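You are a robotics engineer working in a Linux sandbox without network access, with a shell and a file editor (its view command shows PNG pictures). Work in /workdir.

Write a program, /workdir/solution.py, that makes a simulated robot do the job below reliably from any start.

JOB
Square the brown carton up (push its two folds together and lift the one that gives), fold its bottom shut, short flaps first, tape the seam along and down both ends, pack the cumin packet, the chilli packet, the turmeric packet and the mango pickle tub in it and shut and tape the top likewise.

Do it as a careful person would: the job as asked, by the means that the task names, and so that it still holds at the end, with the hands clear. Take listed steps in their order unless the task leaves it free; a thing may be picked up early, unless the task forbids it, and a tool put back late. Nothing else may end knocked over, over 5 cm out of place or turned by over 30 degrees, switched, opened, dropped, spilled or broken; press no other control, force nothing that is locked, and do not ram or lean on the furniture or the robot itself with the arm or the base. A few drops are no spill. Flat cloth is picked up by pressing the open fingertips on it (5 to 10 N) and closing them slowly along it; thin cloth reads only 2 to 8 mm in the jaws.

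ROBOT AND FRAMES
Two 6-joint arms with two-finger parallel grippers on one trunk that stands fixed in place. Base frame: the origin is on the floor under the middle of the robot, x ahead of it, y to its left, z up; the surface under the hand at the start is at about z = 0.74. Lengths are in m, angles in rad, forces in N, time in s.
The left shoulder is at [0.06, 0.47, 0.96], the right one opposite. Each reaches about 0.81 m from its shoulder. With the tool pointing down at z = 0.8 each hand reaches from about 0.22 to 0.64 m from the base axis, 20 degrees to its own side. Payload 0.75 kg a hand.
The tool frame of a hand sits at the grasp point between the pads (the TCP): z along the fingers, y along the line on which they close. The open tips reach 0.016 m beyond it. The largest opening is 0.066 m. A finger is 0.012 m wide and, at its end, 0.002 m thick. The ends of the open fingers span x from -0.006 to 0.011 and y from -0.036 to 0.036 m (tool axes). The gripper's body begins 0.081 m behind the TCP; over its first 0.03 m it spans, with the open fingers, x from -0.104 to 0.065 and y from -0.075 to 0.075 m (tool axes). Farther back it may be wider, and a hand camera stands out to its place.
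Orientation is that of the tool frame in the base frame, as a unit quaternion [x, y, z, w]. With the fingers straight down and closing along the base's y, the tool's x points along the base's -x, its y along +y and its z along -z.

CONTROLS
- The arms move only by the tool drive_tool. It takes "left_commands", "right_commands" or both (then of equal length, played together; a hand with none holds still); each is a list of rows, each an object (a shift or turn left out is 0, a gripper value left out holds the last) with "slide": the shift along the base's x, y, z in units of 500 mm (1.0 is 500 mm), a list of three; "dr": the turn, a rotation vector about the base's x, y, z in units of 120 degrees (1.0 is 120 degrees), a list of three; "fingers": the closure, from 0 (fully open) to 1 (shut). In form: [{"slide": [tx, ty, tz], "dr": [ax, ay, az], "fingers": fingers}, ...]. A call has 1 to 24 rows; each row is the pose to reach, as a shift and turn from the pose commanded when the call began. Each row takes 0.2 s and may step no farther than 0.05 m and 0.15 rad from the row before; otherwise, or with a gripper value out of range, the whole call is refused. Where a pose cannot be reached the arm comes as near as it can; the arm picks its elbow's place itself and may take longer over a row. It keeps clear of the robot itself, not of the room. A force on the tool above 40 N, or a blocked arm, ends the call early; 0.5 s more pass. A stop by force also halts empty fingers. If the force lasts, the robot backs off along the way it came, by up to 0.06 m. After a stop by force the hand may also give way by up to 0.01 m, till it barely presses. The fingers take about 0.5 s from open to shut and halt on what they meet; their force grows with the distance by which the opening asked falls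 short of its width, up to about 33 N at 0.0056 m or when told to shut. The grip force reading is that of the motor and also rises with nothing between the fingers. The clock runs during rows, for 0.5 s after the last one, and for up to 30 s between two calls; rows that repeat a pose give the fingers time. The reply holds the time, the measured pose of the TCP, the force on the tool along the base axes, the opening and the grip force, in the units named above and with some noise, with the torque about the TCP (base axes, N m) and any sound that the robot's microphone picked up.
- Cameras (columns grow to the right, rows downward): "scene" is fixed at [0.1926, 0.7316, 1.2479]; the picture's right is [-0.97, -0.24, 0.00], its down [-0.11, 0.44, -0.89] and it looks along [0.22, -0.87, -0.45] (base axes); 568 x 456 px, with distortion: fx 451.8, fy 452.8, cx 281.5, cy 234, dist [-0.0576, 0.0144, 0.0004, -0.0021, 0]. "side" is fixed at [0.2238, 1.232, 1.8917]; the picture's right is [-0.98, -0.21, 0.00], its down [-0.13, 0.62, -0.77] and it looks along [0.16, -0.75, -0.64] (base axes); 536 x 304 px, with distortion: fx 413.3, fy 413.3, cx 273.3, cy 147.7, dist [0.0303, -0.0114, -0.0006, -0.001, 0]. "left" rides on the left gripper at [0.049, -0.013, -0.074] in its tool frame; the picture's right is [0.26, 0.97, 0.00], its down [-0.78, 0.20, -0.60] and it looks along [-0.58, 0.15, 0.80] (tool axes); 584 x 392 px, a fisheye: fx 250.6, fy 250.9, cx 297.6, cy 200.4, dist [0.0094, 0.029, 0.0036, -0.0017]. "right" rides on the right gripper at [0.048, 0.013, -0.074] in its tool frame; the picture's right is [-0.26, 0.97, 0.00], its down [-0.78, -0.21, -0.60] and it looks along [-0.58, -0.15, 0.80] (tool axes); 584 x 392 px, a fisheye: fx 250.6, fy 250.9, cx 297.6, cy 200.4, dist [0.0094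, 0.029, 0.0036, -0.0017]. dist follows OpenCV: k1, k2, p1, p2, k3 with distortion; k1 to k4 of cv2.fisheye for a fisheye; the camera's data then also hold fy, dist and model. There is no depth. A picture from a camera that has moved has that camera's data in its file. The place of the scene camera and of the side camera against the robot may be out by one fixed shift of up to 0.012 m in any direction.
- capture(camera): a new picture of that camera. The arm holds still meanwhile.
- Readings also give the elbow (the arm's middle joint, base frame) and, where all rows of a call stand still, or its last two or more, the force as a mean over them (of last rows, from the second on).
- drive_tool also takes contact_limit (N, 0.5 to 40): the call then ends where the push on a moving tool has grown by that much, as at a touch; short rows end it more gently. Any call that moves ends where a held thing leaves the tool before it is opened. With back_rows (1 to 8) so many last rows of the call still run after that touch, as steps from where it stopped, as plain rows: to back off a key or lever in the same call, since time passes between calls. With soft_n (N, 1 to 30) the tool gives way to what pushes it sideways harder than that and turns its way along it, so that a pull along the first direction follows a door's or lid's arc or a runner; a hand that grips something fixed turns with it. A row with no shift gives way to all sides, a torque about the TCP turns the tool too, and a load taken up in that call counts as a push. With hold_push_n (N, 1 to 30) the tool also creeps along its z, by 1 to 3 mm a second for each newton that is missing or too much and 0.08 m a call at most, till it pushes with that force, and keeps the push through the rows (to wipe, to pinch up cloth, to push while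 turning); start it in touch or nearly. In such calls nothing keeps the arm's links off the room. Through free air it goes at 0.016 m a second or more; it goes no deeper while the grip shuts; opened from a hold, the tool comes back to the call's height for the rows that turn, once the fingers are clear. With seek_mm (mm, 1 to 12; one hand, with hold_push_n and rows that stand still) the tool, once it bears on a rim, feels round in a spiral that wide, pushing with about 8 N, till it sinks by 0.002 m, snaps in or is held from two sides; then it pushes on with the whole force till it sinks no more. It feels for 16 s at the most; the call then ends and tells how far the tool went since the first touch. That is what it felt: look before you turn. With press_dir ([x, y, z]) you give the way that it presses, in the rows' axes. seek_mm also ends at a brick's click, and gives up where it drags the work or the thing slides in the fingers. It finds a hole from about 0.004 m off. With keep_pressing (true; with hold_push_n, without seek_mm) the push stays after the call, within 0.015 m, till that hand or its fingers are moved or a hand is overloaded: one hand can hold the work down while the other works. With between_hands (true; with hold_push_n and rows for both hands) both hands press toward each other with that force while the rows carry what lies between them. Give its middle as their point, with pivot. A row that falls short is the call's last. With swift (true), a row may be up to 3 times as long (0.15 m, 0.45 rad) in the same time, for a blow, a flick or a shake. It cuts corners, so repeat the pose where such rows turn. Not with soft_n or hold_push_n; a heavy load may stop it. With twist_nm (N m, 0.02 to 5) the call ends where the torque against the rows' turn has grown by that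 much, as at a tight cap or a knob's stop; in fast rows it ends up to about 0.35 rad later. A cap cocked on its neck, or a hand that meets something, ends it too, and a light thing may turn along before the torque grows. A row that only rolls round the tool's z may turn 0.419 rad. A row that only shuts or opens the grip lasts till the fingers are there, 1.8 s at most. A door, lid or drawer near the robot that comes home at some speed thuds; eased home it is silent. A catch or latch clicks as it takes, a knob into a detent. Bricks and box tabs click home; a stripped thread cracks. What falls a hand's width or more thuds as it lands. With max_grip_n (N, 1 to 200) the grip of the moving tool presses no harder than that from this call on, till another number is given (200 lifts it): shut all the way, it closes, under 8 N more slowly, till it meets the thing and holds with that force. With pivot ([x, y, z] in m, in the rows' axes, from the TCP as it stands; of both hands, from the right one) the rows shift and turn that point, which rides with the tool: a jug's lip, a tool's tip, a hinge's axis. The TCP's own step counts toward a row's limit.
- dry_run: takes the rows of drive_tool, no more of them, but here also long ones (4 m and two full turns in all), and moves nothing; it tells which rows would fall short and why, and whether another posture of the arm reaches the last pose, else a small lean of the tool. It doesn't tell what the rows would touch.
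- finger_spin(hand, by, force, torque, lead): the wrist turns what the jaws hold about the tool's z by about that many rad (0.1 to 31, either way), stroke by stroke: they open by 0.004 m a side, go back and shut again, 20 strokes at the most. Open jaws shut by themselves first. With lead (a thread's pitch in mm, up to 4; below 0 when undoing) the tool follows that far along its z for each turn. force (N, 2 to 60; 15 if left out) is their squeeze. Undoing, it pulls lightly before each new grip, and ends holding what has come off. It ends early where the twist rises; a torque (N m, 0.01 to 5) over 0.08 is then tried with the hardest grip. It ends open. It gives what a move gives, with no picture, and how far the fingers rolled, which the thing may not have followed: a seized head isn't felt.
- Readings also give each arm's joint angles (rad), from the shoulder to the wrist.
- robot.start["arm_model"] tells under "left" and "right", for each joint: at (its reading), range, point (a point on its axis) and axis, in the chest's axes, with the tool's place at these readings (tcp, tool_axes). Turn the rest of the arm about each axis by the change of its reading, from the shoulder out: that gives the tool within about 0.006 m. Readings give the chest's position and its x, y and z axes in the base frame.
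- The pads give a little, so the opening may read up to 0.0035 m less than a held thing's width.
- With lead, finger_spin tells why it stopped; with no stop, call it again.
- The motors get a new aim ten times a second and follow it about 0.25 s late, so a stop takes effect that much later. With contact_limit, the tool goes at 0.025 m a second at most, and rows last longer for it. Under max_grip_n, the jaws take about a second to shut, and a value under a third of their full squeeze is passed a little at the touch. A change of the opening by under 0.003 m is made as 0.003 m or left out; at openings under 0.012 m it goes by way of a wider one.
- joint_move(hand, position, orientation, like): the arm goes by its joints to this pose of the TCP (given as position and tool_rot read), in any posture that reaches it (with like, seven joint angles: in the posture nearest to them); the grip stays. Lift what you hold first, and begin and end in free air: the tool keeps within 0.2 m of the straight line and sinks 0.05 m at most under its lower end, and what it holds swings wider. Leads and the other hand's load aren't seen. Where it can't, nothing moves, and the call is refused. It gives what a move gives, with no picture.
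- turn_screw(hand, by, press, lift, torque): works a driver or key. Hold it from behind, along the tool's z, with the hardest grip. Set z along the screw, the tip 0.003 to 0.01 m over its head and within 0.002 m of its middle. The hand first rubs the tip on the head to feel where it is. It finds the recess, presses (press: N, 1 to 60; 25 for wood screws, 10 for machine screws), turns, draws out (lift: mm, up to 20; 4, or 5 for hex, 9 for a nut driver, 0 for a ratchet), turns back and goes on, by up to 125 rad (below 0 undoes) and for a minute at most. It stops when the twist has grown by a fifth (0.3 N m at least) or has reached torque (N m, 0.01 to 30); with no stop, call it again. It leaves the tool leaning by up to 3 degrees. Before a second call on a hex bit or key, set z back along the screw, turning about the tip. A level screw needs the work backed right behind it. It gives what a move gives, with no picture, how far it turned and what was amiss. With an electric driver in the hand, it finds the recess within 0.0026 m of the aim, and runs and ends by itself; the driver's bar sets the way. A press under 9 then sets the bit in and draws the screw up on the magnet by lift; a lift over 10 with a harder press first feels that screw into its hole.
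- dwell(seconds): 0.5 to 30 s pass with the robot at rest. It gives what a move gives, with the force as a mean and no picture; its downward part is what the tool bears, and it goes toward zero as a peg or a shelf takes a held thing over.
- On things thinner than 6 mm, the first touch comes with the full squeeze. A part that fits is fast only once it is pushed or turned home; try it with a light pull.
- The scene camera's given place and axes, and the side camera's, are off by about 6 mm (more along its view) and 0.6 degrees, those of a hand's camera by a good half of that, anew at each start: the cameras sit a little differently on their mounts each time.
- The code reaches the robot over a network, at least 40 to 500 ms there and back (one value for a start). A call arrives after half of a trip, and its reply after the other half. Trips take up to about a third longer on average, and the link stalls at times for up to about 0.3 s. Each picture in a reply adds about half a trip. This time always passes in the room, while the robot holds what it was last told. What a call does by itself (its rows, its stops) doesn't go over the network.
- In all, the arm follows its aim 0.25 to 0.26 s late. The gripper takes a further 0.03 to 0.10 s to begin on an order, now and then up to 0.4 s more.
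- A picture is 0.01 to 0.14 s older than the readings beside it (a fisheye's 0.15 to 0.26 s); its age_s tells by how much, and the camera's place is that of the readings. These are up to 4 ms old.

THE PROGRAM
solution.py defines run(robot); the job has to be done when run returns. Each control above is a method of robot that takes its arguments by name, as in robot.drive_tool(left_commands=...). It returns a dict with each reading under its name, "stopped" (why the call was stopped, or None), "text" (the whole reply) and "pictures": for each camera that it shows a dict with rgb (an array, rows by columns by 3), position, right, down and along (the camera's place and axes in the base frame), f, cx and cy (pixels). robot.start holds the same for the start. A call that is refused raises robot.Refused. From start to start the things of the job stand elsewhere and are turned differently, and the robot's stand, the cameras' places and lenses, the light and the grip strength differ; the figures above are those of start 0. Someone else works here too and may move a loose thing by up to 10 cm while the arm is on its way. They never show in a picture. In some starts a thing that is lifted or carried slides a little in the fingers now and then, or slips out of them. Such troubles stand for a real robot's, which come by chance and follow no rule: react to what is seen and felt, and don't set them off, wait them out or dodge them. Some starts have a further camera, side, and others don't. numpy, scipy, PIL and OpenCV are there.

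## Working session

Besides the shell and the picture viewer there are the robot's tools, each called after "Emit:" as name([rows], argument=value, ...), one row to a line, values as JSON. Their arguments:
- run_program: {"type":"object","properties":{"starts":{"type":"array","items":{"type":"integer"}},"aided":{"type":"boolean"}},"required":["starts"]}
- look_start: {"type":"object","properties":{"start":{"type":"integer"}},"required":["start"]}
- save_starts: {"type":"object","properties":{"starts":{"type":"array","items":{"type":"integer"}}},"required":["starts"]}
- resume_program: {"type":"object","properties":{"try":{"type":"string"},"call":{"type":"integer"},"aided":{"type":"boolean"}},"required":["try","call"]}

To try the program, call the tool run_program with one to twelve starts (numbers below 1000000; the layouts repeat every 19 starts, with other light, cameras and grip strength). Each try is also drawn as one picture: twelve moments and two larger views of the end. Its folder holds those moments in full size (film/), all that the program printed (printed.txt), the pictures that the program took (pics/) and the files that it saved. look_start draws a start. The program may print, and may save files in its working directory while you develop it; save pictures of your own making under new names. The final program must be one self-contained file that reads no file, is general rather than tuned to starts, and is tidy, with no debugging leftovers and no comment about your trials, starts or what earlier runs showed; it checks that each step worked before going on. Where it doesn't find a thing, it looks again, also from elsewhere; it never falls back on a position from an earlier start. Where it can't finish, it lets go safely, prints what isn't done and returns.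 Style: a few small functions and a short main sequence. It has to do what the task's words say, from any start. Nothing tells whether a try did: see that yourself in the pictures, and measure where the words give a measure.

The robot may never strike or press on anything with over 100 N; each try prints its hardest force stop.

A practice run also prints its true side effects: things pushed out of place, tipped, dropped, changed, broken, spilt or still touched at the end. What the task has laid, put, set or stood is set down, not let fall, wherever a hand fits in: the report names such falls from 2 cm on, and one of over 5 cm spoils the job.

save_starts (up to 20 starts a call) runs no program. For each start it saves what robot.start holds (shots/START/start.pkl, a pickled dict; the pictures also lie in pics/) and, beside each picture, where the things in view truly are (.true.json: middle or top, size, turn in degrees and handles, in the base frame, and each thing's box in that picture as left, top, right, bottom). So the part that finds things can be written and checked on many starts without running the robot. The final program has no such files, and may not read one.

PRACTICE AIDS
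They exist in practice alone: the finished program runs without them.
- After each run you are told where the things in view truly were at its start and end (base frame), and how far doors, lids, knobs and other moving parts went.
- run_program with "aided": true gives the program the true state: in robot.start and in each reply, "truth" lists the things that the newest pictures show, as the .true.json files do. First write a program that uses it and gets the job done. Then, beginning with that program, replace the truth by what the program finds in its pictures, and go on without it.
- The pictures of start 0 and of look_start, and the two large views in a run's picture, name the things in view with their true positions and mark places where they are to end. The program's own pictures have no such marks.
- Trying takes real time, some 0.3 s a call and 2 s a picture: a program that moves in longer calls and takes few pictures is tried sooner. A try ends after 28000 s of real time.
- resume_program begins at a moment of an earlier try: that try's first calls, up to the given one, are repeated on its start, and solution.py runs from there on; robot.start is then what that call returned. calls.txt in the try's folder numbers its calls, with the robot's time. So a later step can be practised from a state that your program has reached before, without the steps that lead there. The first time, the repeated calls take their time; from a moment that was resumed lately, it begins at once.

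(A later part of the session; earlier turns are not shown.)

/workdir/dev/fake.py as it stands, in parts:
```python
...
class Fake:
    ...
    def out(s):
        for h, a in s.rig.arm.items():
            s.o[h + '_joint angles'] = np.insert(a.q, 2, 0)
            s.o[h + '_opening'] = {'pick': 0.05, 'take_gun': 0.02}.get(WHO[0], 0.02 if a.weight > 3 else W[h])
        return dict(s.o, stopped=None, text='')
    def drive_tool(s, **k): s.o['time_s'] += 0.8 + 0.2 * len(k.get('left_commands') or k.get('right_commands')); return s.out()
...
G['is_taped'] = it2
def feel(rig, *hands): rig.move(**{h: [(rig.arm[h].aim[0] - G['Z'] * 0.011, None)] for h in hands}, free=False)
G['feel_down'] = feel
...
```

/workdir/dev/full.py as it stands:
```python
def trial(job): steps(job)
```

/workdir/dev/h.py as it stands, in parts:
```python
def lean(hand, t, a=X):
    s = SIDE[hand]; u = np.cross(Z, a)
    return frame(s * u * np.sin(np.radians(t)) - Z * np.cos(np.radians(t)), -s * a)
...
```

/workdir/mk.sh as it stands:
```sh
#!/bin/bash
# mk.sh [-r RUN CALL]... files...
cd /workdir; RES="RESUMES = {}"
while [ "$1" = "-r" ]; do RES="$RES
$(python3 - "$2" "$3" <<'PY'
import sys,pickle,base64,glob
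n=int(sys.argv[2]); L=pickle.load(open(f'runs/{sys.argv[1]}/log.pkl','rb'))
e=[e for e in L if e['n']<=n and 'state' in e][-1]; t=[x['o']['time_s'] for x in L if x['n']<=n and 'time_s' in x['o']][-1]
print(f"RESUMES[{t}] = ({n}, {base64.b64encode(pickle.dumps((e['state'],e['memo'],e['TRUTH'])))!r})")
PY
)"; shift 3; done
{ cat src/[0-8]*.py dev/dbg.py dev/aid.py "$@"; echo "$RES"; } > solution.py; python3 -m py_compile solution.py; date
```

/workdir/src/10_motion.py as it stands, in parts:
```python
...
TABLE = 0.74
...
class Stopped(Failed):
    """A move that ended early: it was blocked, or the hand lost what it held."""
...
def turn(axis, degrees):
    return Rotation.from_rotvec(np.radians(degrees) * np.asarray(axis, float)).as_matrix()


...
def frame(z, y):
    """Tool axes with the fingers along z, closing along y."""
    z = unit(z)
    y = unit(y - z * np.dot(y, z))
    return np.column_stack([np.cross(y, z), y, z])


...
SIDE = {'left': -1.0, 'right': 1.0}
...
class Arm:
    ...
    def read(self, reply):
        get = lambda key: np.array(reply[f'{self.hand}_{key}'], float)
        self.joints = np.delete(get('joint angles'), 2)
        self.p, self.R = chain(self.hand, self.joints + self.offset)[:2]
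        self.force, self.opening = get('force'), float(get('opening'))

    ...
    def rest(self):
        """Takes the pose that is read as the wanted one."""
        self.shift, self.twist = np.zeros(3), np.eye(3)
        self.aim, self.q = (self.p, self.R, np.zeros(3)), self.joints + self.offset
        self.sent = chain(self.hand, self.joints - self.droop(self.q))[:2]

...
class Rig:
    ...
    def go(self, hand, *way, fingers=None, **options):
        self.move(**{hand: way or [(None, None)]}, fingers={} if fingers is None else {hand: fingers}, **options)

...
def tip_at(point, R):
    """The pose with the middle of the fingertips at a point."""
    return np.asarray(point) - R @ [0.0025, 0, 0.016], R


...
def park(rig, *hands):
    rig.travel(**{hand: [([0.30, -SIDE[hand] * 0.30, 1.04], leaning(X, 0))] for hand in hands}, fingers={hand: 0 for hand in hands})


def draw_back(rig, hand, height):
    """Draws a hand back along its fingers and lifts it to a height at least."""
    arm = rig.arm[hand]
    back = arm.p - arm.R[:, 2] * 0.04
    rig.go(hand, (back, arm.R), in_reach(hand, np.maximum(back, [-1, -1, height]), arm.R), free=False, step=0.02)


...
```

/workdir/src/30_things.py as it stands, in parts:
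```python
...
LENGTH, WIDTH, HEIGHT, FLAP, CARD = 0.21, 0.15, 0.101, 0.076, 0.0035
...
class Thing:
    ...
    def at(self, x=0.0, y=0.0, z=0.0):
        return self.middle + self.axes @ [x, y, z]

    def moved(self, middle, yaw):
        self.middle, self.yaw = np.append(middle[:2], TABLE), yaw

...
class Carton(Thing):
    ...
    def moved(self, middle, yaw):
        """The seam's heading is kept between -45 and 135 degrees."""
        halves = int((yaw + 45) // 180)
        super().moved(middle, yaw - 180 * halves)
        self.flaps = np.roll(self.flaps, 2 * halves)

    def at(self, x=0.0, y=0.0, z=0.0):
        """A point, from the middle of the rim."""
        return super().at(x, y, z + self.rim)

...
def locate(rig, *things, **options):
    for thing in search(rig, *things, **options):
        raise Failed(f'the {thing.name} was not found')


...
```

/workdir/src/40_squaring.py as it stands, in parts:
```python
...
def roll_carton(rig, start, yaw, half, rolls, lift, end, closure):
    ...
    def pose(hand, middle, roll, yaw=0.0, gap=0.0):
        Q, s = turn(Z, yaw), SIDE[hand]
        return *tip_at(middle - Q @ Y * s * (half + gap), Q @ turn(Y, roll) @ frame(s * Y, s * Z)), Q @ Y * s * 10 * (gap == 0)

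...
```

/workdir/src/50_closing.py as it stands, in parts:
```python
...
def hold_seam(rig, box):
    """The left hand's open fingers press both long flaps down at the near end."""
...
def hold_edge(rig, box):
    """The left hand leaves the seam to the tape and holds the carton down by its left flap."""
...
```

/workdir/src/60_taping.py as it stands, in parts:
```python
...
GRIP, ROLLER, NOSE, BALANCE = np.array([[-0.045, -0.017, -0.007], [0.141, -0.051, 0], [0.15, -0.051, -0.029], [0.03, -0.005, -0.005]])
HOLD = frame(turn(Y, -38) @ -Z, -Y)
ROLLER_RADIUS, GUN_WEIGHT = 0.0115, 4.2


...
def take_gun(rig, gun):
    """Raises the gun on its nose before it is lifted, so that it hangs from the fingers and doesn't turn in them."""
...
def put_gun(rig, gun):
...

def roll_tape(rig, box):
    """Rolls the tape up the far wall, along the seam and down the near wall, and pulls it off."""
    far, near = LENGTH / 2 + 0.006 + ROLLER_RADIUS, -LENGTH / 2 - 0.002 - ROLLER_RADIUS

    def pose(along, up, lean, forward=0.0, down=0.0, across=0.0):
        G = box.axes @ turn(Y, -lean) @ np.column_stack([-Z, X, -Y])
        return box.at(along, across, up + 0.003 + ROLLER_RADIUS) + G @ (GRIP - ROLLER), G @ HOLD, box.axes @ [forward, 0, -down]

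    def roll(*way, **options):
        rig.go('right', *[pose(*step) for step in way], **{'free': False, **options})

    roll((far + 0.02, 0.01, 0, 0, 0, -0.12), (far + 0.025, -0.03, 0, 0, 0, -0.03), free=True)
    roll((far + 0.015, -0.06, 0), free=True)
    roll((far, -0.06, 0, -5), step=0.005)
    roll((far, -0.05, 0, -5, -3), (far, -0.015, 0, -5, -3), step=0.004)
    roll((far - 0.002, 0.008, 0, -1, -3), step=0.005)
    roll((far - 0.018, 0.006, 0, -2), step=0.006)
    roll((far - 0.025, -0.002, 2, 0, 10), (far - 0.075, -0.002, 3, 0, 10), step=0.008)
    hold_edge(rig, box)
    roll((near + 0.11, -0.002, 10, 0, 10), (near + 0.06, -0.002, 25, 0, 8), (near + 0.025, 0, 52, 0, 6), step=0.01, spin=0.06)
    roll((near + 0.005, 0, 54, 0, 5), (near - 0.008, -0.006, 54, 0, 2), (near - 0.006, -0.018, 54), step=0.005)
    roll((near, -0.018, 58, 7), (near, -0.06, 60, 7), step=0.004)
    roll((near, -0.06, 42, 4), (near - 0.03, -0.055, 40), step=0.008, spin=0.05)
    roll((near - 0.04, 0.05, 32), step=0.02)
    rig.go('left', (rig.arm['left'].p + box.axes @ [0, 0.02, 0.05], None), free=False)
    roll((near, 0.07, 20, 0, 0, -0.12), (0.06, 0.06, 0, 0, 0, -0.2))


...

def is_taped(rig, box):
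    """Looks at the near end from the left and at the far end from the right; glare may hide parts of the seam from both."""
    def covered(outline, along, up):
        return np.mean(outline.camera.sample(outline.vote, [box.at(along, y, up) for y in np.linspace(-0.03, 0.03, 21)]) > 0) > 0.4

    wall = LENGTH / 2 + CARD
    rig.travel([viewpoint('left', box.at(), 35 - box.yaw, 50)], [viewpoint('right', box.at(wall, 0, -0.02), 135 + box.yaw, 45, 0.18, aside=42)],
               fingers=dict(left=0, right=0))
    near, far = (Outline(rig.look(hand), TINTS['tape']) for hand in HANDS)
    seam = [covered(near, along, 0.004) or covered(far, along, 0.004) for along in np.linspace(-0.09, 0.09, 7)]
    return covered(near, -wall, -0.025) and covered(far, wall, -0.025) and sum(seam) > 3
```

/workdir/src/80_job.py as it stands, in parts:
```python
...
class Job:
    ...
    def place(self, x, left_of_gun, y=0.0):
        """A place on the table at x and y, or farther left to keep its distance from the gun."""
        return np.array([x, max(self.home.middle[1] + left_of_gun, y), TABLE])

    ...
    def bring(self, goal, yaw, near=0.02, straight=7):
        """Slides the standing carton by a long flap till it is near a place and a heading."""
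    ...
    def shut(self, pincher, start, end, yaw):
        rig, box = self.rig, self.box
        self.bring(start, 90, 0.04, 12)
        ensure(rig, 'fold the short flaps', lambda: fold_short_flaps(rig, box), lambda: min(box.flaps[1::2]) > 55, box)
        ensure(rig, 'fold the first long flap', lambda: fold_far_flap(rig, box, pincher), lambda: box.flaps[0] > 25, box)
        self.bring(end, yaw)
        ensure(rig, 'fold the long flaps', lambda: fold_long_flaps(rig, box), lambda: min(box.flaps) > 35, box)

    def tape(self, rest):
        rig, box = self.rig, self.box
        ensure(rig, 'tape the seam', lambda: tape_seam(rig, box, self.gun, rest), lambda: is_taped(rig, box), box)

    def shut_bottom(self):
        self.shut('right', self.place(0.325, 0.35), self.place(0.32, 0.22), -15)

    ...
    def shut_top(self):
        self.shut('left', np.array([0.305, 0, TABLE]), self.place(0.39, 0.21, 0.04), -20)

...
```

```bash
cd /workdir && python3 - <<'EOF'
s=open('src/60_taping.py').read()
a=s.index('def roll_tape'); 
s=s[:a]+'''def roll(rig, box, *way, free=False, **options):
    """Takes the roller through steps, each (along, up, lean[, push forward, push down, across]); gives where it is read to be."""
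    def pose(along, up, lean, forward=0.0, down=0.0, across=0.005):
        G = box.axes @ turn(Y, -lean) @ np.column_stack([-Z, X, -Y])
        return origin + box.axes @ [along, across, up] + G @ (GRIP - ROLLER), G @ HOLD, box.axes @ [forward, 0, -down]

    arm, origin = rig.arm['right'], box.at(z=0.003 + ROLLER_RADIUS)
    rig.go('right', *[pose(*step) for step in way], free=free, **options)
    return (arm.p + arm.R @ arm.tip - origin) @ box.axes


def tape_far_end(rig, box):
    """Rolls up the far wall, the handle leaning outward, till the tape is heard to unwind, and on over the edge."""
    roll(rig, box, (END + 0.02, 0.02, 0, 0, 0, -0.12), (END + 0.025, -0.02, -16, 0, 0, -0.03), free=True)
    for push in (7, 10):
        roll(rig, box, (END + 0.015, -0.062, -16), free=True)
        roll(rig, box, (END - 0.003, -0.062, -16, -push), step=0.005)
        rig.heard = ''
        roll(rig, box, (END - 0.003, -0.05, -16, -push, -3), (END - 0.003, -0.012, -16, -push, -3), step=0.004)
        if 'rip' in rig.heard:
            break
        roll(rig, box, (END + 0.02, -0.02, -16))
    else:
        raise Stopped('the tape did not take')
    if not any(roll(rig, box, (END - 0.018, up, -12, -2, -2), step=0.005)[0] < END - 0.02 for up in np.arange(0, 0.02, 0.004)):
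        raise Stopped('the roller did not get over the far edge')
    roll(rig, box, (END - 0.022, -0.002, -8, 0, 8), (END - 0.075, -0.002, 3, 0, 10), step=0.008)


def tape_near_end(rig, box):
    """Rolls along the seam and down the near wall, and tips the blade onto the tape."""
    roll(rig, box, (0.11 - END, -0.002, 10, 0, 10), (0.06 - END, -0.002, 25, 0, 8), (0.025 - END, 0, 52, 0, 6), (0.006 - END, 0, 55, 0, 5),
         step=0.008, spin=0.06)
    if 'snap' in rig.heard:
        raise Stopped('the tape came off early')
    if not any(roll(rig, box, (-END - out, -0.006, 56, 0, 2), (-END - out, -0.018, 57), step=0.005)[2] < -0.011 for out in (0.006, 0.014, 0.022)):
        raise Stopped('the roller did not get over the near edge')
    roll(rig, box, (0.002 - END, -0.018, 60, 6), (0.002 - END, -0.06, 62, 6), step=0.004)
    roll(rig, box, (0.002 - END, -0.06, 42, 4), (-0.028 - END, -0.055, 40), step=0.008, spin=0.05)
    roll(rig, box, (-0.038 - END, 0.05, 32), step=0.02)


def tape_seam(rig, box, gun, rest):
    """Tapes the seam and lays the gun down as rest lies, also if the taping was stopped."""
    locate(rig, gun)
    park(rig, 'left')
    take_gun(rig, gun)
    try:
        hold_seam(rig, box)
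        tape_far_end(rig, box)
        hold_edge(rig, box)
        tape_near_end(rig, box)
    except Failed:
        draw_back(rig, 'right', TABLE + box.rim + 0.25)
        raise
    finally:
        rig.go('left', (rig.arm['left'].p + box.axes @ [0, 0.02, 0.05], None), free=False)
        if rig.arm['right'].opening > 0.012:
            along = roll(rig, box, (0, 0.09, 10, 0, 0, -0.12), (0.06, 0.06, 0, 0, 0, -0.2))
            put_gun(rig, rest)
            gun.moved(rest.middle, rest.yaw)


'''+s[s.index('def is_taped'):]
s=s.replace("            along = roll(","            roll(")
s=s.replace("ROLLER_RADIUS, GUN_WEIGHT = 0.0115, 4.2","ROLLER_RADIUS, GUN_WEIGHT = 0.0115, 4.2\nEND = LENGTH / 2 + CARD + ROLLER_RADIUS")
s=s.replace("return covered(near, -wall, -0.025) and covered(far, wall, -0.025) and sum(seam) > 3","return covered(near, -wall, -0.025) and sum(seam) > 3")
open('src/60_taping.py','w').write(s)
s=open('src/80_job.py').read()
s=s.replace("self.place(0.32, 0.22), -15)","self.place(0.32, 0.205, -0.005), -26)").replace("self.place(0.39, 0.21, 0.04), -20)","self.place(0.385, 0.21), -29)")
s=s.replace("self.bring(end, yaw)","self.bring(end, yaw, 0.018, 5)")
open('src/80_job.py','w').write(s)
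s=open('src/40_squaring.py').read()
s=s.replace("""        Q, s = turn(Z, yaw), SIDE[hand]
        return *tip_at(middle - Q @ Y * s * (half + gap), Q @ turn(Y, roll) @ frame(s * Y, s * Z)), Q @ Y * s * 10 * (gap == 0)""",
"""        inward, s = turn(Z, yaw) @ Y * SIDE[hand], SIDE[hand]
        return *tip_at(middle - inward * (half + gap), turn(Z, yaw / 2) @ turn(Y, roll) @ frame(s * Y, s * Z)), inward * 10 * (gap == 0)""")
open('src/40_squaring.py','w').write(s)
s=open('dev/fake.py').read()
s=s.replace("stopped=None, text='')","stopped=None, text='heard: rip')")
s=s.replace("def feel(rig","_roll = G['roll']\ndef roll(*a, **k): return _roll(*a, **k) - [0.005, 0, 0]\nG['roll'] = roll\ndef feel(rig")
open('dev/fake.py','w').write(s)
EOF
./mk.sh dev/full.py; (python3 dev/fake.py 4 > tmp/f4.txt 2>&1 & python3 dev/fake.py 7 > tmp/f7.txt 2>&1; wait); cut -c1-200 tmp/f4.txt; cut -c1-200 tmp/f7.txt
```

```text
===== 0 square the carton up 0s
wedge_under #22 75s [ro 9 fish/handle]
feel #23 76s [l 7 f2+/table] [ro -2 fish/handle]
wedge_under #24 77s [ro 0 fish/handle]
wedge_under #25 78s [ro -0 fish/handle]
wedge_under #26 80s [ro -1 fish/handle]
wedge_under #27 81s [ro -0 fish/handle]
wedge_under #28 82s [ro 7 fish/handle]
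square_up #35 91s [l 7 f2+/table] [ro 2 fish/handle]
square_up #36 92s [l 7 f2+/table] [ro 7 fish/handle]
square_up #37 94s [l 7 f2+/table]
square_up #38 95s [l 7 f2+/table]
square_up #39 97s [l 7 f2+/table]
square_up #40 100s [l 7 f2+/table]
square_up #41 101s [l 7 f2+/table]
roll_carton #51 127s [ro 4 motor/handle]
roll_carton #52 128s [ro 4 motor/handle]
===== 1 fold the bottom shut 143s
===== 2 tape the bottom 255s
tape_near_end #121 320s [LR 23 f1-/plate]
===== 3 turn the carton over 361s
roll_carton #137 371s [r 8 fore/platform]
roll_carton #138 372s [r 10 fore/platform]
roll_carton #144 386s [l 10 body/table] [r 10 body/table] [ro 10 motor/handle]
===== 4 pack the goods 401s
place #232 581s r m0.32 d0.14 b1.06 w0.593 [1.1,0.7,0.6,0.1,1.9,-2.0]
===== 5 fold the top shut 598s
===== 6 tape the top 707s
tape_near_end #300 772s [LR 23 f1-/plate]
===== END 819s
end 819.0000000000016 calls 315 pics 86
===== 0 square the carton up 0s
wedge_under #22 78s [ro 9 fish/handle]
feel #23 79s [l 7 f2+/table] [ro -2 fish/handle]
wedge_under #24 80s [ro 0 fish/handle]
wedge_under #25 81s [ro -0 fish/handle]
wedge_under #26 82s [ro -1 fish/handle]
wedge_under #27 84s [ro 6 fish/handle]
square_up #35 93s [l 7 f2+/table] [ro 8 fish/handle]
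square_up #36 95s [l 7 f2+/table] [ro 12 fish/handle]
square_up #37 96s [l 7 f2+/table]
square_up #38 98s [l 7 f2+/table]
square_up #39 100s [l 7 f2+/table]
square_up #40 102s [l 7 f2+/table]
square_up #41 104s [l 7 f2+/table]
roll_carton #51 129s [ro 4 motor/handle]
roll_carton #52 131s [ro 7 motor/handle]
roll_carton #57 140s [ro 11 d405/roll]
===== 1 fold the bottom shut 146s
===== 2 tape the bottom 256s
tape_near_end #120 319s [LR 23 f1-/plate]
tape_near_end #124 331s r m0.36 d0.12 b1.12 w0.595 [1.7,0.7,0.6,-0.8,1.3,0.3]
===== 3 turn the carton over 361s
roll_carton #137 371s [r 7 fore/platform]
roll_carton #138 372s [r 11 fore/platform]
roll_carton #143 385s [ro 11 fore/handle]
roll_carton #144 387s [l 10 body/table] [r 10 body/table] [ro 7 fore/handle]
===== 4 pack the goods 402s
place #247 614s r m0.32 d0.14 b1.14 w0.593 [1.1,0.7,0.6,0.1,1.9,-2.0]
===== 5 fold the top shut 632s
===== 6 tape the top 741s
tape_near_end #315 805s [LR 23 f1-/plate]
===== END 851s
end 851.4000000000019 calls 330 pics 89
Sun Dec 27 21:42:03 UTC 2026
```

Emit:
run_program(starts=[0,2,7,8,13,16], aided=true)

```text
start 0: the program ran to its end; ended at 535 s after 257 calls; force stops 1, the hardest at 53 N; side effects: parcel gun is still touched; picture: runs/059_start0/film.png
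truly, at the start (base frame, m): brown carton middle [0.335, 0.06, 0.742], turned -80.0 degrees; cumin packet middle [0.507, 0.164, 0.758], turned 101.0 degrees; brown carton inside top [0.292, 0.052, 0.818], turned -80.0 degrees; chilli packet middle [0.576, 0.049, 0.758], turned -79.0 degrees; turmeric packet middle [0.562, -0.057, 0.758], turned -89.0 degrees; mango pickle tub middle [0.591, -0.137, 0.774], turned -7.0 degrees; brown carton back bottom flap middle [0.274, -0.103, 0.751], turned to 0.0 degrees (shut 90.0, open 0.0); brown carton back wall middle [0.361, -0.088, 0.751], turned to 178.0 degrees (shut 90.0, open 0.0); brown carton back top flap middle [0.449, -0.072, 0.751], turned to 0.0 degrees (shut 90.0, open 0.0); brown carton left top flap middle [0.414, 0.104, 0.748], turned to 0.0 degrees (shut 90.0, open 0.0); brown carton left wall middle [0.33, 0.089, 0.748], turned to 2.0 degrees (shut 90.0, open 0.0); blue tape gun middle [0.434, -0.271, 0.769], turned 0.0 degrees; brown carton front top flap middle [0.423, 0.075, 0.742], turned to 0.0 degrees (shut 90.0, open 0.0); brown carton left bottom flap middle [0.247, 0.075, 0.748], turned to 0.0 degrees (shut 90.0, open 0.0); brown carton front bottom flap middle [0.248, 0.044, 0.742], turned to 0.0 degrees (shut 90.0, open 0.0)
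truly, at the end (base frame, m): brown carton middle [0.386, 0.02, 0.792], turned -89.0 degrees; cumin packet middle [0.337, 0.082, 0.765], turned 84.0 degrees; brown carton inside top [0.309, 0.018, 0.748], turned -89.0 degrees; chilli packet middle [0.651, 0.03, 0.758], turned -78.0 degrees; turmeric packet middle [0.562, -0.057, 0.758], turned -89.0 degrees; mango pickle tub middle [0.591, -0.137, 0.774], turned -7.0 degrees; brown carton front top flap middle [0.385, 0.02, 0.881], turned to 0.8 degrees (shut 90.0, open 0.0); brown carton left top flap middle [0.306, 0.123, 0.877], turned to -0.0 degrees (shut 90.0, open 0.0); brown carton right top flap middle [0.312, -0.091, 0.877], turned to 0.0 degrees (shut 90.0, open 0.0); brown carton left wall middle [0.306, 0.123, 0.792], turned to 88.1 degrees (shut 90.0, open 0.0); brown carton back top flap middle [0.232, 0.012, 0.881], turned to -0.3 degrees (shut 90.0, open 0.0); brown carton right wall middle [0.312, -0.091, 0.792], turned to 88.1 degrees (shut 90.0, open 0.0); blue tape gun middle [0.307, -0.342, 0.811], turned 5.0 degrees; brown carton front bottom flap middle [0.348, 0.019, 0.742], turned to 90.2 degrees (shut 90.0, open 0.0); brown carton left bottom flap middle [0.309, 0.084, 0.746], turned to 89.9 degrees (shut 90.0, open 0.0); brown carton back wall middle [0.232, 0.012, 0.792], turned to 91.9 degrees (shut 90.0, open 0.0)
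truly, parts that move: brown carton back bottom flap turns from 90 (shut) to 0 (open) degrees: 0 at the start, -1.2 to 90.3 on the way, 90 at the end; brown carton back wall turns from 90 (shut) to 0 (open) degrees: 178 at the start, 45 to 178 on the way, 91.9 at the end; brown carton back top flap turns from 90 (shut) to 0 (open) degrees: 0 at the start, -0.6 to 2.5 on the way, -0.3 at the end; brown carton left top flap turns from 90 (shut) to 0 (open) degrees: 0 at the start, 0 to 0 on the way, -0 at the end; brown carton left wall turns from 90 (shut) to 0 (open) degrees: 2 at the start, 2 to 135 on the way, 88.1 at the end; brown carton front top flap turns from 90 (shut) to 0 (open) degrees: 0 at the start, -1.1 to 1.8 on the way, 0.8 at the end; brown carton left bottom flap turns from 90 (shut) to 0 (open) degrees: 0 at the start, 0 to 132.7 on the way, 89.9 at the end; brown carton front bottom flap turns from 90 (shut) to 0 (open) degrees: 0 at the start, -1.4 to 90.3 on the way, 90.2 at the end
tape the seam: stopped in row 3 (right hand): the force on the tool passed its limit at 53 N (the readings are from after the stop); the commanded pose is now the measured one
pack the chilli packet: the chilli packet is not where it was
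Failed('the chilli packet is out of reach')

start 2: the program ran to its end; ended at 479 s after 244 calls; force stops 0; side effects: none; picture: runs/059_start2/film.png
truly, at the start (base frame, m): brown carton middle [0.385, 0.12, 0.742], turned -90.0 degrees; cumin packet middle [0.584, 0.186, 0.758], turned 34.0 degrees; brown carton inside top [0.34, 0.12, 0.818], turned -90.0 degrees; chilli packet middle [0.585, 0.087, 0.758], turned -89.0 degrees; turmeric packet middle [0.568, 0.004, 0.758], turned -170.0 degrees; mango pickle tub middle [0.563, -0.098, 0.774], turned 163.0 degrees; brown carton back wall middle [0.385, -0.03, 0.751], turned to 178.0 degrees (shut 90.0, open 0.0); brown carton back bottom flap middle [0.296, -0.03, 0.751], turned to 0.0 degrees (shut 90.0, open 0.0); brown carton back top flap middle [0.474, -0.03, 0.751], turned to 0.0 degrees (shut 90.0, open 0.0); brown carton left bottom flap middle [0.3, 0.15, 0.748], turned to 0.0 degrees (shut 90.0, open 0.0); blue tape gun middle [0.419, -0.217, 0.769], turned 0.0 degrees; brown carton left wall middle [0.385, 0.15, 0.748], turned to 2.0 degrees (shut 90.0, open 0.0); brown carton front bottom flap middle [0.296, 0.12, 0.742], turned to 0.0 degrees (shut 90.0, open 0.0); brown carton left top flap middle [0.47, 0.15, 0.748], turned to 0.0 degrees (shut 90.0, open 0.0); brown carton front top flap middle [0.474, 0.12, 0.742], turned to 0.0 degrees (shut 90.0, open 0.0)
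truly, at the end (base frame, m): brown carton middle [0.367, 0.075, 0.866], turned 154.0 degrees; cumin packet middle [0.584, 0.186, 0.758], turned 34.0 degrees; brown carton inside top [0.333, 0.006, 0.911], turned 154.0 degrees; chilli packet middle [0.585, 0.087, 0.758], turned -89.0 degrees; turmeric packet middle [0.568, 0.004, 0.758], turned -170.0 degrees; mango pickle tub middle [0.563, -0.098, 0.774], turned 163.0 degrees; brown carton left bottom flap middle [0.393, -0.022, 0.913], turned to 90.0 degrees (shut 90.0, open 0.0); brown carton left wall middle [0.427, -0.04, 0.866], turned to 88.5 degrees (shut 90.0, open 0.0); brown carton back bottom flap middle [0.313, -0.027, 0.917], turned to 90.3 degrees (shut 90.0, open 0.0); brown carton front bottom flap middle [0.35, 0.041, 0.917], turned to 90.3 degrees (shut 90.0, open 0.0); brown carton back wall middle [0.296, -0.061, 0.866], turned to 91.5 degrees (shut 90.0, open 0.0); brown carton left top flap middle [0.427, -0.04, 0.782], turned to 0.0 degrees (shut 90.0, open 0.0); blue tape gun middle [0.422, -0.247, 0.77], turned 2.0 degrees; brown carton right bottom flap middle [0.269, 0.037, 0.913], turned to 90.0 degrees (shut 90.0, open 0.0); brown carton back top flap middle [0.296, -0.061, 0.778], turned to -0.7 degrees (shut 90.0, open 0.0); brown carton front top flap middle [0.366, 0.074, 0.778], turned to 1.9 degrees (shut 90.0, open 0.0)
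truly, parts that move: brown carton back wall turns from 90 (shut) to 0 (open) degrees: 178 at the start, 45 to 178 on the way, 91.5 at the end; brown carton back bottom flap turns from 90 (shut) to 0 (open) degrees: 0 at the start, -0.5 to 90.3 on the way, 90.3 at the end; brown carton back top flap turns from 90 (shut) to 0 (open) degrees: 0 at the start, -0.7 to 3.1 on the way, -0.7 at the end; brown carton left bottom flap turns from 90 (shut) to 0 (open) degrees: 0 at the start, 0 to 130.3 on the way, 90 at the end; brown carton left wall turns from 90 (shut) to 0 (open) degrees: 2 at the start, 2 to 135 on the way, 88.5 at the end; brown carton front bottom flap turns from 90 (shut) to 0 (open) degrees: 0 at the start, -0.3 to 90.3 on the way, 90.3 at the end; brown carton left top flap turns from 90 (shut) to 0 (open) degrees: 0 at the start, 0 to 0 on the way, 0 at the end; brown carton front top flap turns from 90 (shut) to 0 (open) degrees: 0 at the start, -1 to 2.8 on the way, 1.9 at the end
tape the seam: the tape came off early
tape the seam: stopped in row 13 (right hand): the held thing left the tool; the commanded pose is now the measured one
tape the seam: the tape did not take
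Failed('could not tape the seam')

start 7: the program ran to its end; ended at 485 s after 249 calls; force stops 0; side effects: none; picture: runs/059_start7/film.png
truly, at the start (base frame, m): brown carton middle [0.385, 0.17, 0.742], turned -90.0 degrees; cumin packet middle [0.66, 0.272, 0.758], turned 174.0 degrees; brown carton inside top [0.34, 0.17, 0.818], turned -90.0 degrees; chilli packet middle [0.571, 0.189, 0.758], turned -115.0 degrees; turmeric packet middle [0.636, 0.065, 0.758], turned 107.0 degrees; mango pickle tub middle [0.633, -0.111, 0.774], turned 52.0 degrees; mister bottle middle [0.34, -0.688, 0.81], turned -90.0 degrees; mister pump middle [0.36, -0.835, 0.817], turned -90.0 degrees; mister board middle [0.325, -0.75, 0.786], turned -90.0 degrees; brown carton left wall middle [0.385, 0.2, 0.748], turned to 2.0 degrees (shut 90.0, open 0.0); brown carton left top flap middle [0.47, 0.2, 0.748], turned to 0.0 degrees (shut 90.0, open 0.0); brown carton left bottom flap middle [0.3, 0.2, 0.748], turned to 0.0 degrees (shut 90.0, open 0.0); orange tray middle [0.535, -0.75, 0.757], turned -90.0 degrees; brown carton front top flap middle [0.474, 0.17, 0.742], turned to 0.0 degrees (shut 90.0, open 0.0); brown carton front bottom flap middle [0.296, 0.17, 0.742], turned to 0.0 degrees (shut 90.0, open 0.0); duster middle [0.483, -0.434, 0.76], its own corners [[0.441, -0.471, 0.744], [0.397, -0.413, 0.756], [0.572, -0.41, 0.744], [0.546, -0.47, 0.745]], 24% lying open
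truly, at the end (base frame, m): brown carton middle [0.361, 0.135, 0.866], turned 153.0 degrees; cumin packet middle [0.66, 0.272, 0.758], turned 174.0 degrees; brown carton inside top [0.327, 0.067, 0.911], turned 153.0 degrees; chilli packet middle [0.571, 0.189, 0.758], turned -115.0 degrees; turmeric packet middle [0.636, 0.065, 0.758], turned 107.0 degrees; mango pickle tub middle [0.633, -0.111, 0.774], turned 52.0 degrees; brown carton front bottom flap middle [0.344, 0.101, 0.917], turned to 90.3 degrees (shut 90.0, open 0.0); brown carton left bottom flap middle [0.386, 0.039, 0.913], turned to 90.0 degrees (shut 90.0, open 0.0); brown carton right bottom flap middle [0.262, 0.098, 0.913], turned to 90.0 degrees (shut 90.0, open 0.0); brown carton back bottom flap middle [0.304, 0.035, 0.917], turned to 90.3 degrees (shut 90.0, open 0.0); brown carton left wall middle [0.419, 0.02, 0.866], turned to 87.4 degrees (shut 90.0, open 0.0); brown carton right wall middle [0.228, 0.116, 0.866], turned to 87.4 degrees (shut 90.0, open 0.0); brown carton back wall middle [0.287, 0.001, 0.866], turned to 92.6 degrees (shut 90.0, open 0.0); brown carton front top flap middle [0.361, 0.136, 0.778], turned to -0.2 degrees (shut 90.0, open 0.0); blue tape gun middle [0.418, -0.195, 0.77], turned 2.0 degrees; brown carton left top flap middle [0.419, 0.02, 0.782], turned to -0.1 degrees (shut 90.0, open 0.0)
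truly, parts that move: brown carton left wall turns from 90 (shut) to 0 (open) degrees: 2 at the start, 2 to 135 on the way, 87.4 at the end; brown carton left top flap turns from 90 (shut) to 0 (open) degrees: 0 at the start, -0.1 to 0 on the way, -0.1 at the end; brown carton left bottom flap turns from 90 (shut) to 0 (open) degrees: 0 at the start, 0 to 133.2 on the way, 90 at the end; brown carton front top flap turns from 90 (shut) to 0 (open) degrees: 0 at the start, -1.5 to 2.3 on the way, -0.2 at the end; brown carton front bottom flap turns from 90 (shut) to 0 (open) degrees: 0 at the start, -0.6 to 90.3 on the way, 90.3 at the end; brown carton back bottom flap turns from 90 (shut) to 0 (open) degrees: 0 at the start, -0.5 to 90.3 on the way, 90.3 at the end; brown carton back wall turns from 90 (shut) to 0 (open) degrees: 178 at the start, 45 to 178 on the way, 92.6 at the end; brown carton back top flap turns from 90 (shut) to 0 (open) degrees: 0 at the start, -1.2 to 2.1 on the way, 1.1 at the end
tape the seam: the tape did not take
tape the seam: the tape did not take
Failed('the right hand cannot reach [0.133 0.193 1.068]')

start 8: the program ran to its end; ended at 473 s after 227 calls; force stops 1, the hardest at 55 N; side effects: parcel gun is still touched; picture: runs/059_start8/film.png
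truly, at the start (base frame, m): brown carton middle [0.385, 0.02, 0.742], turned -90.0 degrees; cumin packet middle [0.585, 0.07, 0.758], turned -87.0 degrees; brown carton inside top [0.34, 0.02, 0.818], turned -90.0 degrees; chilli packet middle [0.585, -0.013, 0.758], turned -89.0 degrees; turmeric packet middle [0.585, -0.097, 0.758], turned -93.0 degrees; mango pickle tub middle [0.654, -0.184, 0.774], turned 30.0 degrees; mister bottle middle [0.34, -0.838, 0.81], turned -90.0 degrees; brown carton left wall middle [0.385, 0.05, 0.748], turned to 2.0 degrees (shut 90.0, open 0.0); mister board middle [0.325, -0.9, 0.786], turned -90.0 degrees; mister pump middle [0.359, -0.985, 0.817], turned -90.0 degrees; brown carton left bottom flap middle [0.3, 0.05, 0.748], turned to 0.0 degrees (shut 90.0, open 0.0); brown carton left top flap middle [0.47, 0.05, 0.748], turned to 0.0 degrees (shut 90.0, open 0.0); duster middle [0.483, -0.584, 0.76], its own corners [[0.441, -0.621, 0.744], [0.397, -0.564, 0.756], [0.572, -0.561, 0.744], [0.546, -0.62, 0.745]], 24% lying open; brown carton front bottom flap middle [0.296, 0.02, 0.742], turned to 0.0 degrees (shut 90.0, open 0.0); brown carton front top flap middle [0.474, 0.02, 0.742], turned to 0.0 degrees (shut 90.0, open 0.0); orange tray middle [0.535, -0.9, 0.757], turned -90.0 degrees
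truly, at the end (base frame, m): brown carton middle [0.365, 0.09, 0.866], turned 151.0 degrees; cumin packet middle [0.585, 0.07, 0.758], turned -87.0 degrees; brown carton inside top [0.328, 0.023, 0.911], turned 151.0 degrees; chilli packet middle [0.585, -0.013, 0.758], turned -89.0 degrees; turmeric packet middle [0.585, -0.097, 0.758], turned -93.0 degrees; mango pickle tub middle [0.654, -0.184, 0.774], turned 30.0 degrees; brown carton back bottom flap middle [0.303, -0.016, 0.94], turned to 53.0 degrees (shut 90.0, open 0.0); brown carton back wall middle [0.288, -0.043, 0.866], turned to 91.0 degrees (shut 90.0, open 0.0); brown carton right bottom flap middle [0.266, 0.057, 0.915], turned to 87.9 degrees (shut 90.0, open 0.0); brown carton left bottom flap middle [0.387, -0.009, 0.915], turned to 87.9 degrees (shut 90.0, open 0.0); brown carton front bottom flap middle [0.35, 0.064, 0.94], turned to 53.1 degrees (shut 90.0, open 0.0); brown carton right wall middle [0.233, 0.075, 0.866], turned to 89.0 degrees (shut 90.0, open 0.0); blue tape gun middle [0.295, -0.362, 0.81], turned 2.0 degrees; brown carton left wall middle [0.42, -0.028, 0.866], turned to 89.0 degrees (shut 90.0, open 0.0); brown carton back top flap middle [0.288, -0.043, 0.778], turned to -1.1 degrees (shut 90.0, open 0.0); brown carton right top flap middle [0.233, 0.076, 0.782], turned to 0.0 degrees (shut 90.0, open 0.0)
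truly, parts that move: brown carton left wall turns from 90 (shut) to 0 (open) degrees: 2 at the start, 2 to 135 on the way, 89 at the end; brown carton left bottom flap turns from 90 (shut) to 0 (open) degrees: 0 at the start, 0 to 132.8 on the way, 87.9 at the end; brown carton left top flap turns from 90 (shut) to 0 (open) degrees: 0 at the start, 0 to 0 on the way, 0 at the end; brown carton front bottom flap turns from 90 (shut) to 0 (open) degrees: 0 at the start, -0.6 to 90.3 on the way, 53.1 at the end; brown carton front top flap turns from 90 (shut) to 0 (open) degrees: 0 at the start, -2.1 to 1.9 on the way, 1.8 at the end; brown carton back bottom flap turns from 90 (shut) to 0 (open) degrees: 0 at the start, -1.1 to 90.3 on the way, 53 at the end; brown carton right bottom flap turns from 90 (shut) to 0 (open) degrees: -0 at the start, -0 to 128.4 on the way, 87.9 at the end; brown carton back wall turns from 90 (shut) to 0 (open) degrees: 178 at the start, 45 to 178 on the way, 91 at the end
tape the seam: the tape did not take
tape the seam: stopped in row 2 (right hand): the force on the tool passed its limit at 55 N (the readings are from after the stop); the commanded pose is now the measured one
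Failed('the tape gun was not found')

start 13: the program ran to its end; ended at 541 s after 259 calls; force stops 0; side effects: none; picture: runs/059_start13/film.png
truly, at the start (base frame, m): brown carton middle [0.385, 0.12, 0.742], turned -90.0 degrees; cumin packet middle [0.608, 0.201, 0.758], turned 178.0 degrees; brown carton inside top [0.34, 0.12, 0.818], turned -90.0 degrees; chilli packet middle [0.585, 0.087, 0.758], turned -89.0 degrees; turmeric packet middle [0.554, -0.008, 0.758], turned -170.0 degrees; mango pickle tub middle [0.586, -0.104, 0.774], turned -104.0 degrees; mister bottle middle [0.34, -0.738, 0.81], turned -90.0 degrees; mister pump middle [0.359, -0.885, 0.817], turned -90.0 degrees; mister board middle [0.325, -0.8, 0.786], turned -90.0 degrees; duster middle [0.483, -0.484, 0.76], its own corners [[0.441, -0.521, 0.744], [0.397, -0.464, 0.756], [0.572, -0.461, 0.744], [0.546, -0.52, 0.745]], 24% lying open; orange tray middle [0.535, -0.8, 0.757], turned -90.0 degrees; brown carton left bottom flap middle [0.3, 0.15, 0.748], turned to 0.0 degrees (shut 90.0, open 0.0); brown carton left wall middle [0.385, 0.15, 0.748], turned to 2.0 degrees (shut 90.0, open 0.0); brown carton front bottom flap middle [0.296, 0.12, 0.742], turned to 0.0 degrees (shut 90.0, open 0.0); salt pot middle [0.355, -0.975, 0.767], turned 90.0 degrees; coriander pot middle [0.435, -0.975, 0.767], turned 90.0 degrees
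truly, at the end (base frame, m): brown carton middle [0.372, 0.098, 0.866], turned 150.0 degrees; cumin packet middle [0.608, 0.201, 0.758], turned 178.0 degrees; brown carton inside top [0.333, 0.032, 0.911], turned 150.0 degrees; chilli packet middle [0.585, 0.087, 0.758], turned -89.0 degrees; turmeric packet middle [0.554, -0.008, 0.758], turned -170.0 degrees; mango pickle tub middle [0.586, -0.104, 0.774], turned -104.0 degrees; brown carton left bottom flap middle [0.392, -0.002, 0.915], turned to 87.6 degrees (shut 90.0, open 0.0); brown carton left wall middle [0.425, -0.022, 0.866], turned to 89.4 degrees (shut 90.0, open 0.0); brown carton back bottom flap middle [0.309, -0.008, 0.94], turned to 53.1 degrees (shut 90.0, open 0.0); brown carton back wall middle [0.293, -0.034, 0.866], turned to 90.6 degrees (shut 90.0, open 0.0); brown carton left top flap middle [0.425, -0.022, 0.782], turned to 0.0 degrees (shut 90.0, open 0.0); brown carton front bottom flap middle [0.356, 0.072, 0.94], turned to 53.0 degrees (shut 90.0, open 0.0); blue tape gun middle [0.422, -0.245, 0.77], turned 0.0 degrees; brown carton right bottom flap middle [0.273, 0.066, 0.915], turned to 87.6 degrees (shut 90.0, open 0.0); brown carton back top flap middle [0.293, -0.035, 0.778], turned to -1.1 degrees (shut 90.0, open 0.0); brown carton front top flap middle [0.371, 0.097, 0.778], turned to 1.8 degrees (shut 90.0, open 0.0)
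truly, parts that move: brown carton left bottom flap turns from 90 (shut) to 0 (open) degrees: 0 at the start, 0 to 132.4 on the way, 87.6 at the end; brown carton left wall turns from 90 (shut) to 0 (open) degrees: 2 at the start, 2 to 135 on the way, 89.4 at the end; brown carton front bottom flap turns from 90 (shut) to 0 (open) degrees: 0 at the start, -0.9 to 90.3 on the way, 53 at the end; brown carton back bottom flap turns from 90 (shut) to 0 (open) degrees: 0 at the start, -0.8 to 90.3 on the way, 53.1 at the end; brown carton back wall turns from 90 (shut) to 0 (open) degrees: 178 at the start, 45 to 178 on the way, 90.6 at the end; brown carton back top flap turns from 90 (shut) to 0 (open) degrees: 0 at the start, -1.2 to 2.4 on the way, -1.1 at the end; brown carton left top flap turns from 90 (shut) to 0 (open) degrees: 0 at the start, 0 to 0 on the way, 0 at the end; brown carton front top flap turns from 90 (shut) to 0 (open) degrees: 0 at the start, -0.5 to 1.9 on the way, 1.8 at the end
tape the seam: the tape did not take
tape the seam: the tape did not take
tape the seam: the tape did not take
Failed('could not tape the seam')

start 16: the program ran to its end; ended at 435 s after 217 calls; force stops 0; side effects: none; picture: runs/059_start16/film.png
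truly, at the start (base frame, m): brown carton middle [0.39, 0.09, 0.742], turned -90.0 degrees; cumin packet middle [0.644, 0.117, 0.758], turned 78.0 degrees; brown carton inside top [0.345, 0.09, 0.818], turned -90.0 degrees; chilli packet middle [0.585, 0.037, 0.758], turned -89.0 degrees; turmeric packet middle [0.606, -0.037, 0.758], turned 98.0 degrees; mango pickle tub middle [0.651, -0.18, 0.774], turned 16.0 degrees; brown carton left wall middle [0.389, 0.12, 0.748], turned to 2.0 degrees (shut 90.0, open 0.0); brown carton left top flap middle [0.474, 0.121, 0.748], turned to 0.0 degrees (shut 90.0, open 0.0); brown carton left bottom flap middle [0.304, 0.12, 0.748], turned to 0.0 degrees (shut 90.0, open 0.0); brown carton front top flap middle [0.478, 0.091, 0.742], turned to 0.0 degrees (shut 90.0, open 0.0); brown carton back bottom flap middle [0.302, -0.06, 0.751], turned to 0.0 degrees (shut 90.0, open 0.0); brown carton front bottom flap middle [0.301, 0.09, 0.742], turned to 0.0 degrees (shut 90.0, open 0.0); brown carton back wall middle [0.391, -0.06, 0.751], turned to 178.0 degrees (shut 90.0, open 0.0); brown carton back top flap middle [0.479, -0.059, 0.751], turned to 0.0 degrees (shut 90.0, open 0.0); blue tape gun middle [0.43, -0.256, 0.769], turned -7.0 degrees
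truly, at the end (base frame, m): brown carton middle [0.383, 0.006, 0.792], turned -89.0 degrees; cumin packet middle [0.644, 0.117, 0.758], turned 78.0 degrees; brown carton inside top [0.306, 0.005, 0.748], turned -89.0 degrees; chilli packet middle [0.585, 0.037, 0.758], turned -89.0 degrees; turmeric packet middle [0.606, -0.037, 0.758], turned 98.0 degrees; mango pickle tub middle [0.651, -0.18, 0.774], turned 16.0 degrees; brown carton left top flap middle [0.305, 0.111, 0.877], turned to -0.0 degrees (shut 90.0, open 0.0); brown carton right top flap middle [0.308, -0.103, 0.877], turned to 0.0 degrees (shut 90.0, open 0.0); brown carton back top flap middle [0.23, 0.002, 0.881], turned to 0.2 degrees (shut 90.0, open 0.0); brown carton front top flap middle [0.383, 0.006, 0.881], turned to -0.0 degrees (shut 90.0, open 0.0); brown carton left wall middle [0.305, 0.111, 0.792], turned to 89.3 degrees (shut 90.0, open 0.0); brown carton right wall middle [0.308, -0.103, 0.792], turned to 89.3 degrees (shut 90.0, open 0.0); brown carton back wall middle [0.23, 0.002, 0.792], turned to 90.7 degrees (shut 90.0, open 0.0); brown carton left bottom flap middle [0.306, 0.072, 0.746], turned to 89.9 degrees (shut 90.0, open 0.0); brown carton right bottom flap middle [0.307, -0.065, 0.746], turned to 89.9 degrees (shut 90.0, open 0.0); brown carton back bottom flap middle [0.268, 0.003, 0.742], turned to 90.0 degrees (shut 90.0, open 0.0)
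truly, parts that move: brown carton left wall turns from 90 (shut) to 0 (open) degrees: 2 at the start, 2 to 135 on the way, 89.3 at the end; brown carton left top flap turns from 90 (shut) to 0 (open) degrees: 0 at the start, 0 to 0 on the way, -0 at the end; brown carton left bottom flap turns from 90 (shut) to 0 (open) degrees: 0 at the start, 0 to 131.2 on the way, 89.9 at the end; brown carton front top flap turns from 90 (shut) to 0 (open) degrees: 0 at the start, -2.1 to 2.3 on the way, -0 at the end; brown carton back bottom flap turns from 90 (shut) to 0 (open) degrees: 0 at the start, -0.7 to 90.3 on the way, 90 at the end; brown carton front bottom flap turns from 90 (shut) to 0 (open) degrees: 0 at the start, -1 to 90.3 on the way, 90.2 at the end; brown carton back wall turns from 90 (shut) to 0 (open) degrees: 178 at the start, 45 to 178 on the way, 90.7 at the end; brown carton back top flap turns from 90 (shut) to 0 (open) degrees: 0 at the start, -0.3 to 3.8 on the way, 0.2 at the end
Failed('the turmeric packet was not found')
```

```bash
cd /workdir; for r in runs/059*; do echo $r; grep -E "EXC|NOT F|False|=====|stop|block|lost" $r/note.txt | cut -c1-150 | tr '\n' ';' | sed 's/===== //g'; echo; cat $r/printed.txt | cut -c1-200; done
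```

```text
runs/059_start0
#0 0 square the carton up 0s;#89 1 fold the bottom shut 157s;#135 2 tape the bottom 274s;#171 put_gun  stopped in row 3 (right hand): the force on the tool passed its limit at 53 N (the readings are from after the stop); the commanded pose;#180 3 turn the carton over 383s;#198 is_taped False;#198 4 pack the goods 425s;#254 is_packed False;#257 EXC Failed('the chilli packet is out of reach') ['steps', 'pack', 'ensure', '<lambda>', 'pack', 'draw_near'];
tape the seam: stopped in row 3 (right hand): the force on the tool passed its limit at 53 N (the readings are from after the stop); the commanded pose is now the measured one
pack the chilli packet: the chilli packet is not where it was
Failed('the chilli packet is out of reach')
runs/059_start13
#0 0 square the carton up 0s;#88 1 fold the bottom shut 155s;#134 2 tape the bottom 271s;#176 is_taped False;#218 is_taped False;#259 is_taped False;#259 EXC Failed('could not tape the seam') ['steps', 'tape_bottom', 'tape', 'ensure'];
tape the seam: the tape did not take
tape the seam: the tape did not take
tape the seam: the tape did not take
Failed('could not tape the seam')
runs/059_start16
#0 0 square the carton up 0s;#88 1 fold the bottom shut 144s;#135 2 tape the bottom 257s;#180 3 turn the carton over 362s;#198 is_taped False;#198 4 pack the goods 401s;#211 turmeric NOT FOUND [0.47, 0.76] [450,0,0] vs expected [0,0,0] err [-156,37,-8]   ;#214 turmeric NOT FOUND [0.56, 0.77] [450,0,0] vs expected [0,0,0] err [-156,37,-8]   ;#217 turmeric NOT FOUND [0.4, 0.83] [450,0,0] vs expected [0,0,0] err [-156,37,-8]   ;#217 EXC Failed('the turmeric packet was not found') ['steps', 'pack', 'ensure', '<lambda>', 'pack', 'locate'];
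Failed('the turmeric packet was not found')
runs/059_start2
#0 0 square the carton up 0s;#88 1 fold the bottom shut 141s;#134 2 tape the bottom 252s;#182 is_taped False;#193 take_gun  stopped in row 13 (right hand): the held thing left the tool; the commanded pose is now the measured one;#202 is_taped False;#244 is_taped False;#244 EXC Failed('could not tape the seam') ['steps', 'tape_bottom', 'tape', 'ensure'];
tape the seam: the tape came off early
tape the seam: stopped in row 13 (right hand): the held thing left the tool; the commanded pose is now the measured one
tape the seam: the tape did not take
Failed('could not tape the seam')
runs/059_start7
#0 0 square the carton up 0s;#87 1 fold the bottom shut 140s;#133 2 tape the bottom 249s;#175 is_taped False;#216 is_taped False;#249 EXC Failed('the right hand cannot reach [0.133 0.193 1.068]') ['steps', 'tape_bottom', 'tape', 'ensure', '<lambda>', 'tape_seam', 'tape_near_end';
tape the seam: the tape did not take
tape the seam: the tape did not take
Failed('the right hand cannot reach [0.133 0.193 1.068]')
runs/059_start8
#0 0 square the carton up 0s;#35 tape NOT FOUND [0.35, 0.47] [450,0,0] vs expected [0,0,0]    ;#92 1 fold the bottom shut 165s;#138 2 tape the bottom 281s;#179 is_taped False;#209 put_gun  stopped in row 2 (right hand): the force on the tool passed its limit at 55 N (the readings are from after the stop); the commanded pose;#218 is_taped False;#221 tape NOT FOUND [0.42, 0.29] [419,-352,-2] vs expected [0,0,0] err [124,10,-4]   ;#224 tape NOT FOUND [0.38, 0.0] [419,-352,-2] vs expected [0,0,0] err [124,10,-4]   ;#227 tape NOT FOUND [0.44, 0.34] [419,-352,-2] vs expected [0,0,0] err [124,10,-4]   ;#227 EXC Failed('the tape gun was not found') ['steps', 'tape_bottom', 'tape', 'ensure', '<lambda>', 'tape_seam',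 'locate'];
tape the seam: the tape did not take
tape the seam: stopped in row 2 (right hand): the force on the tool passed its limit at 55 N (the readings are from after the stop); the commanded pose is now the measured one
Failed('the tape gun was not found')
```

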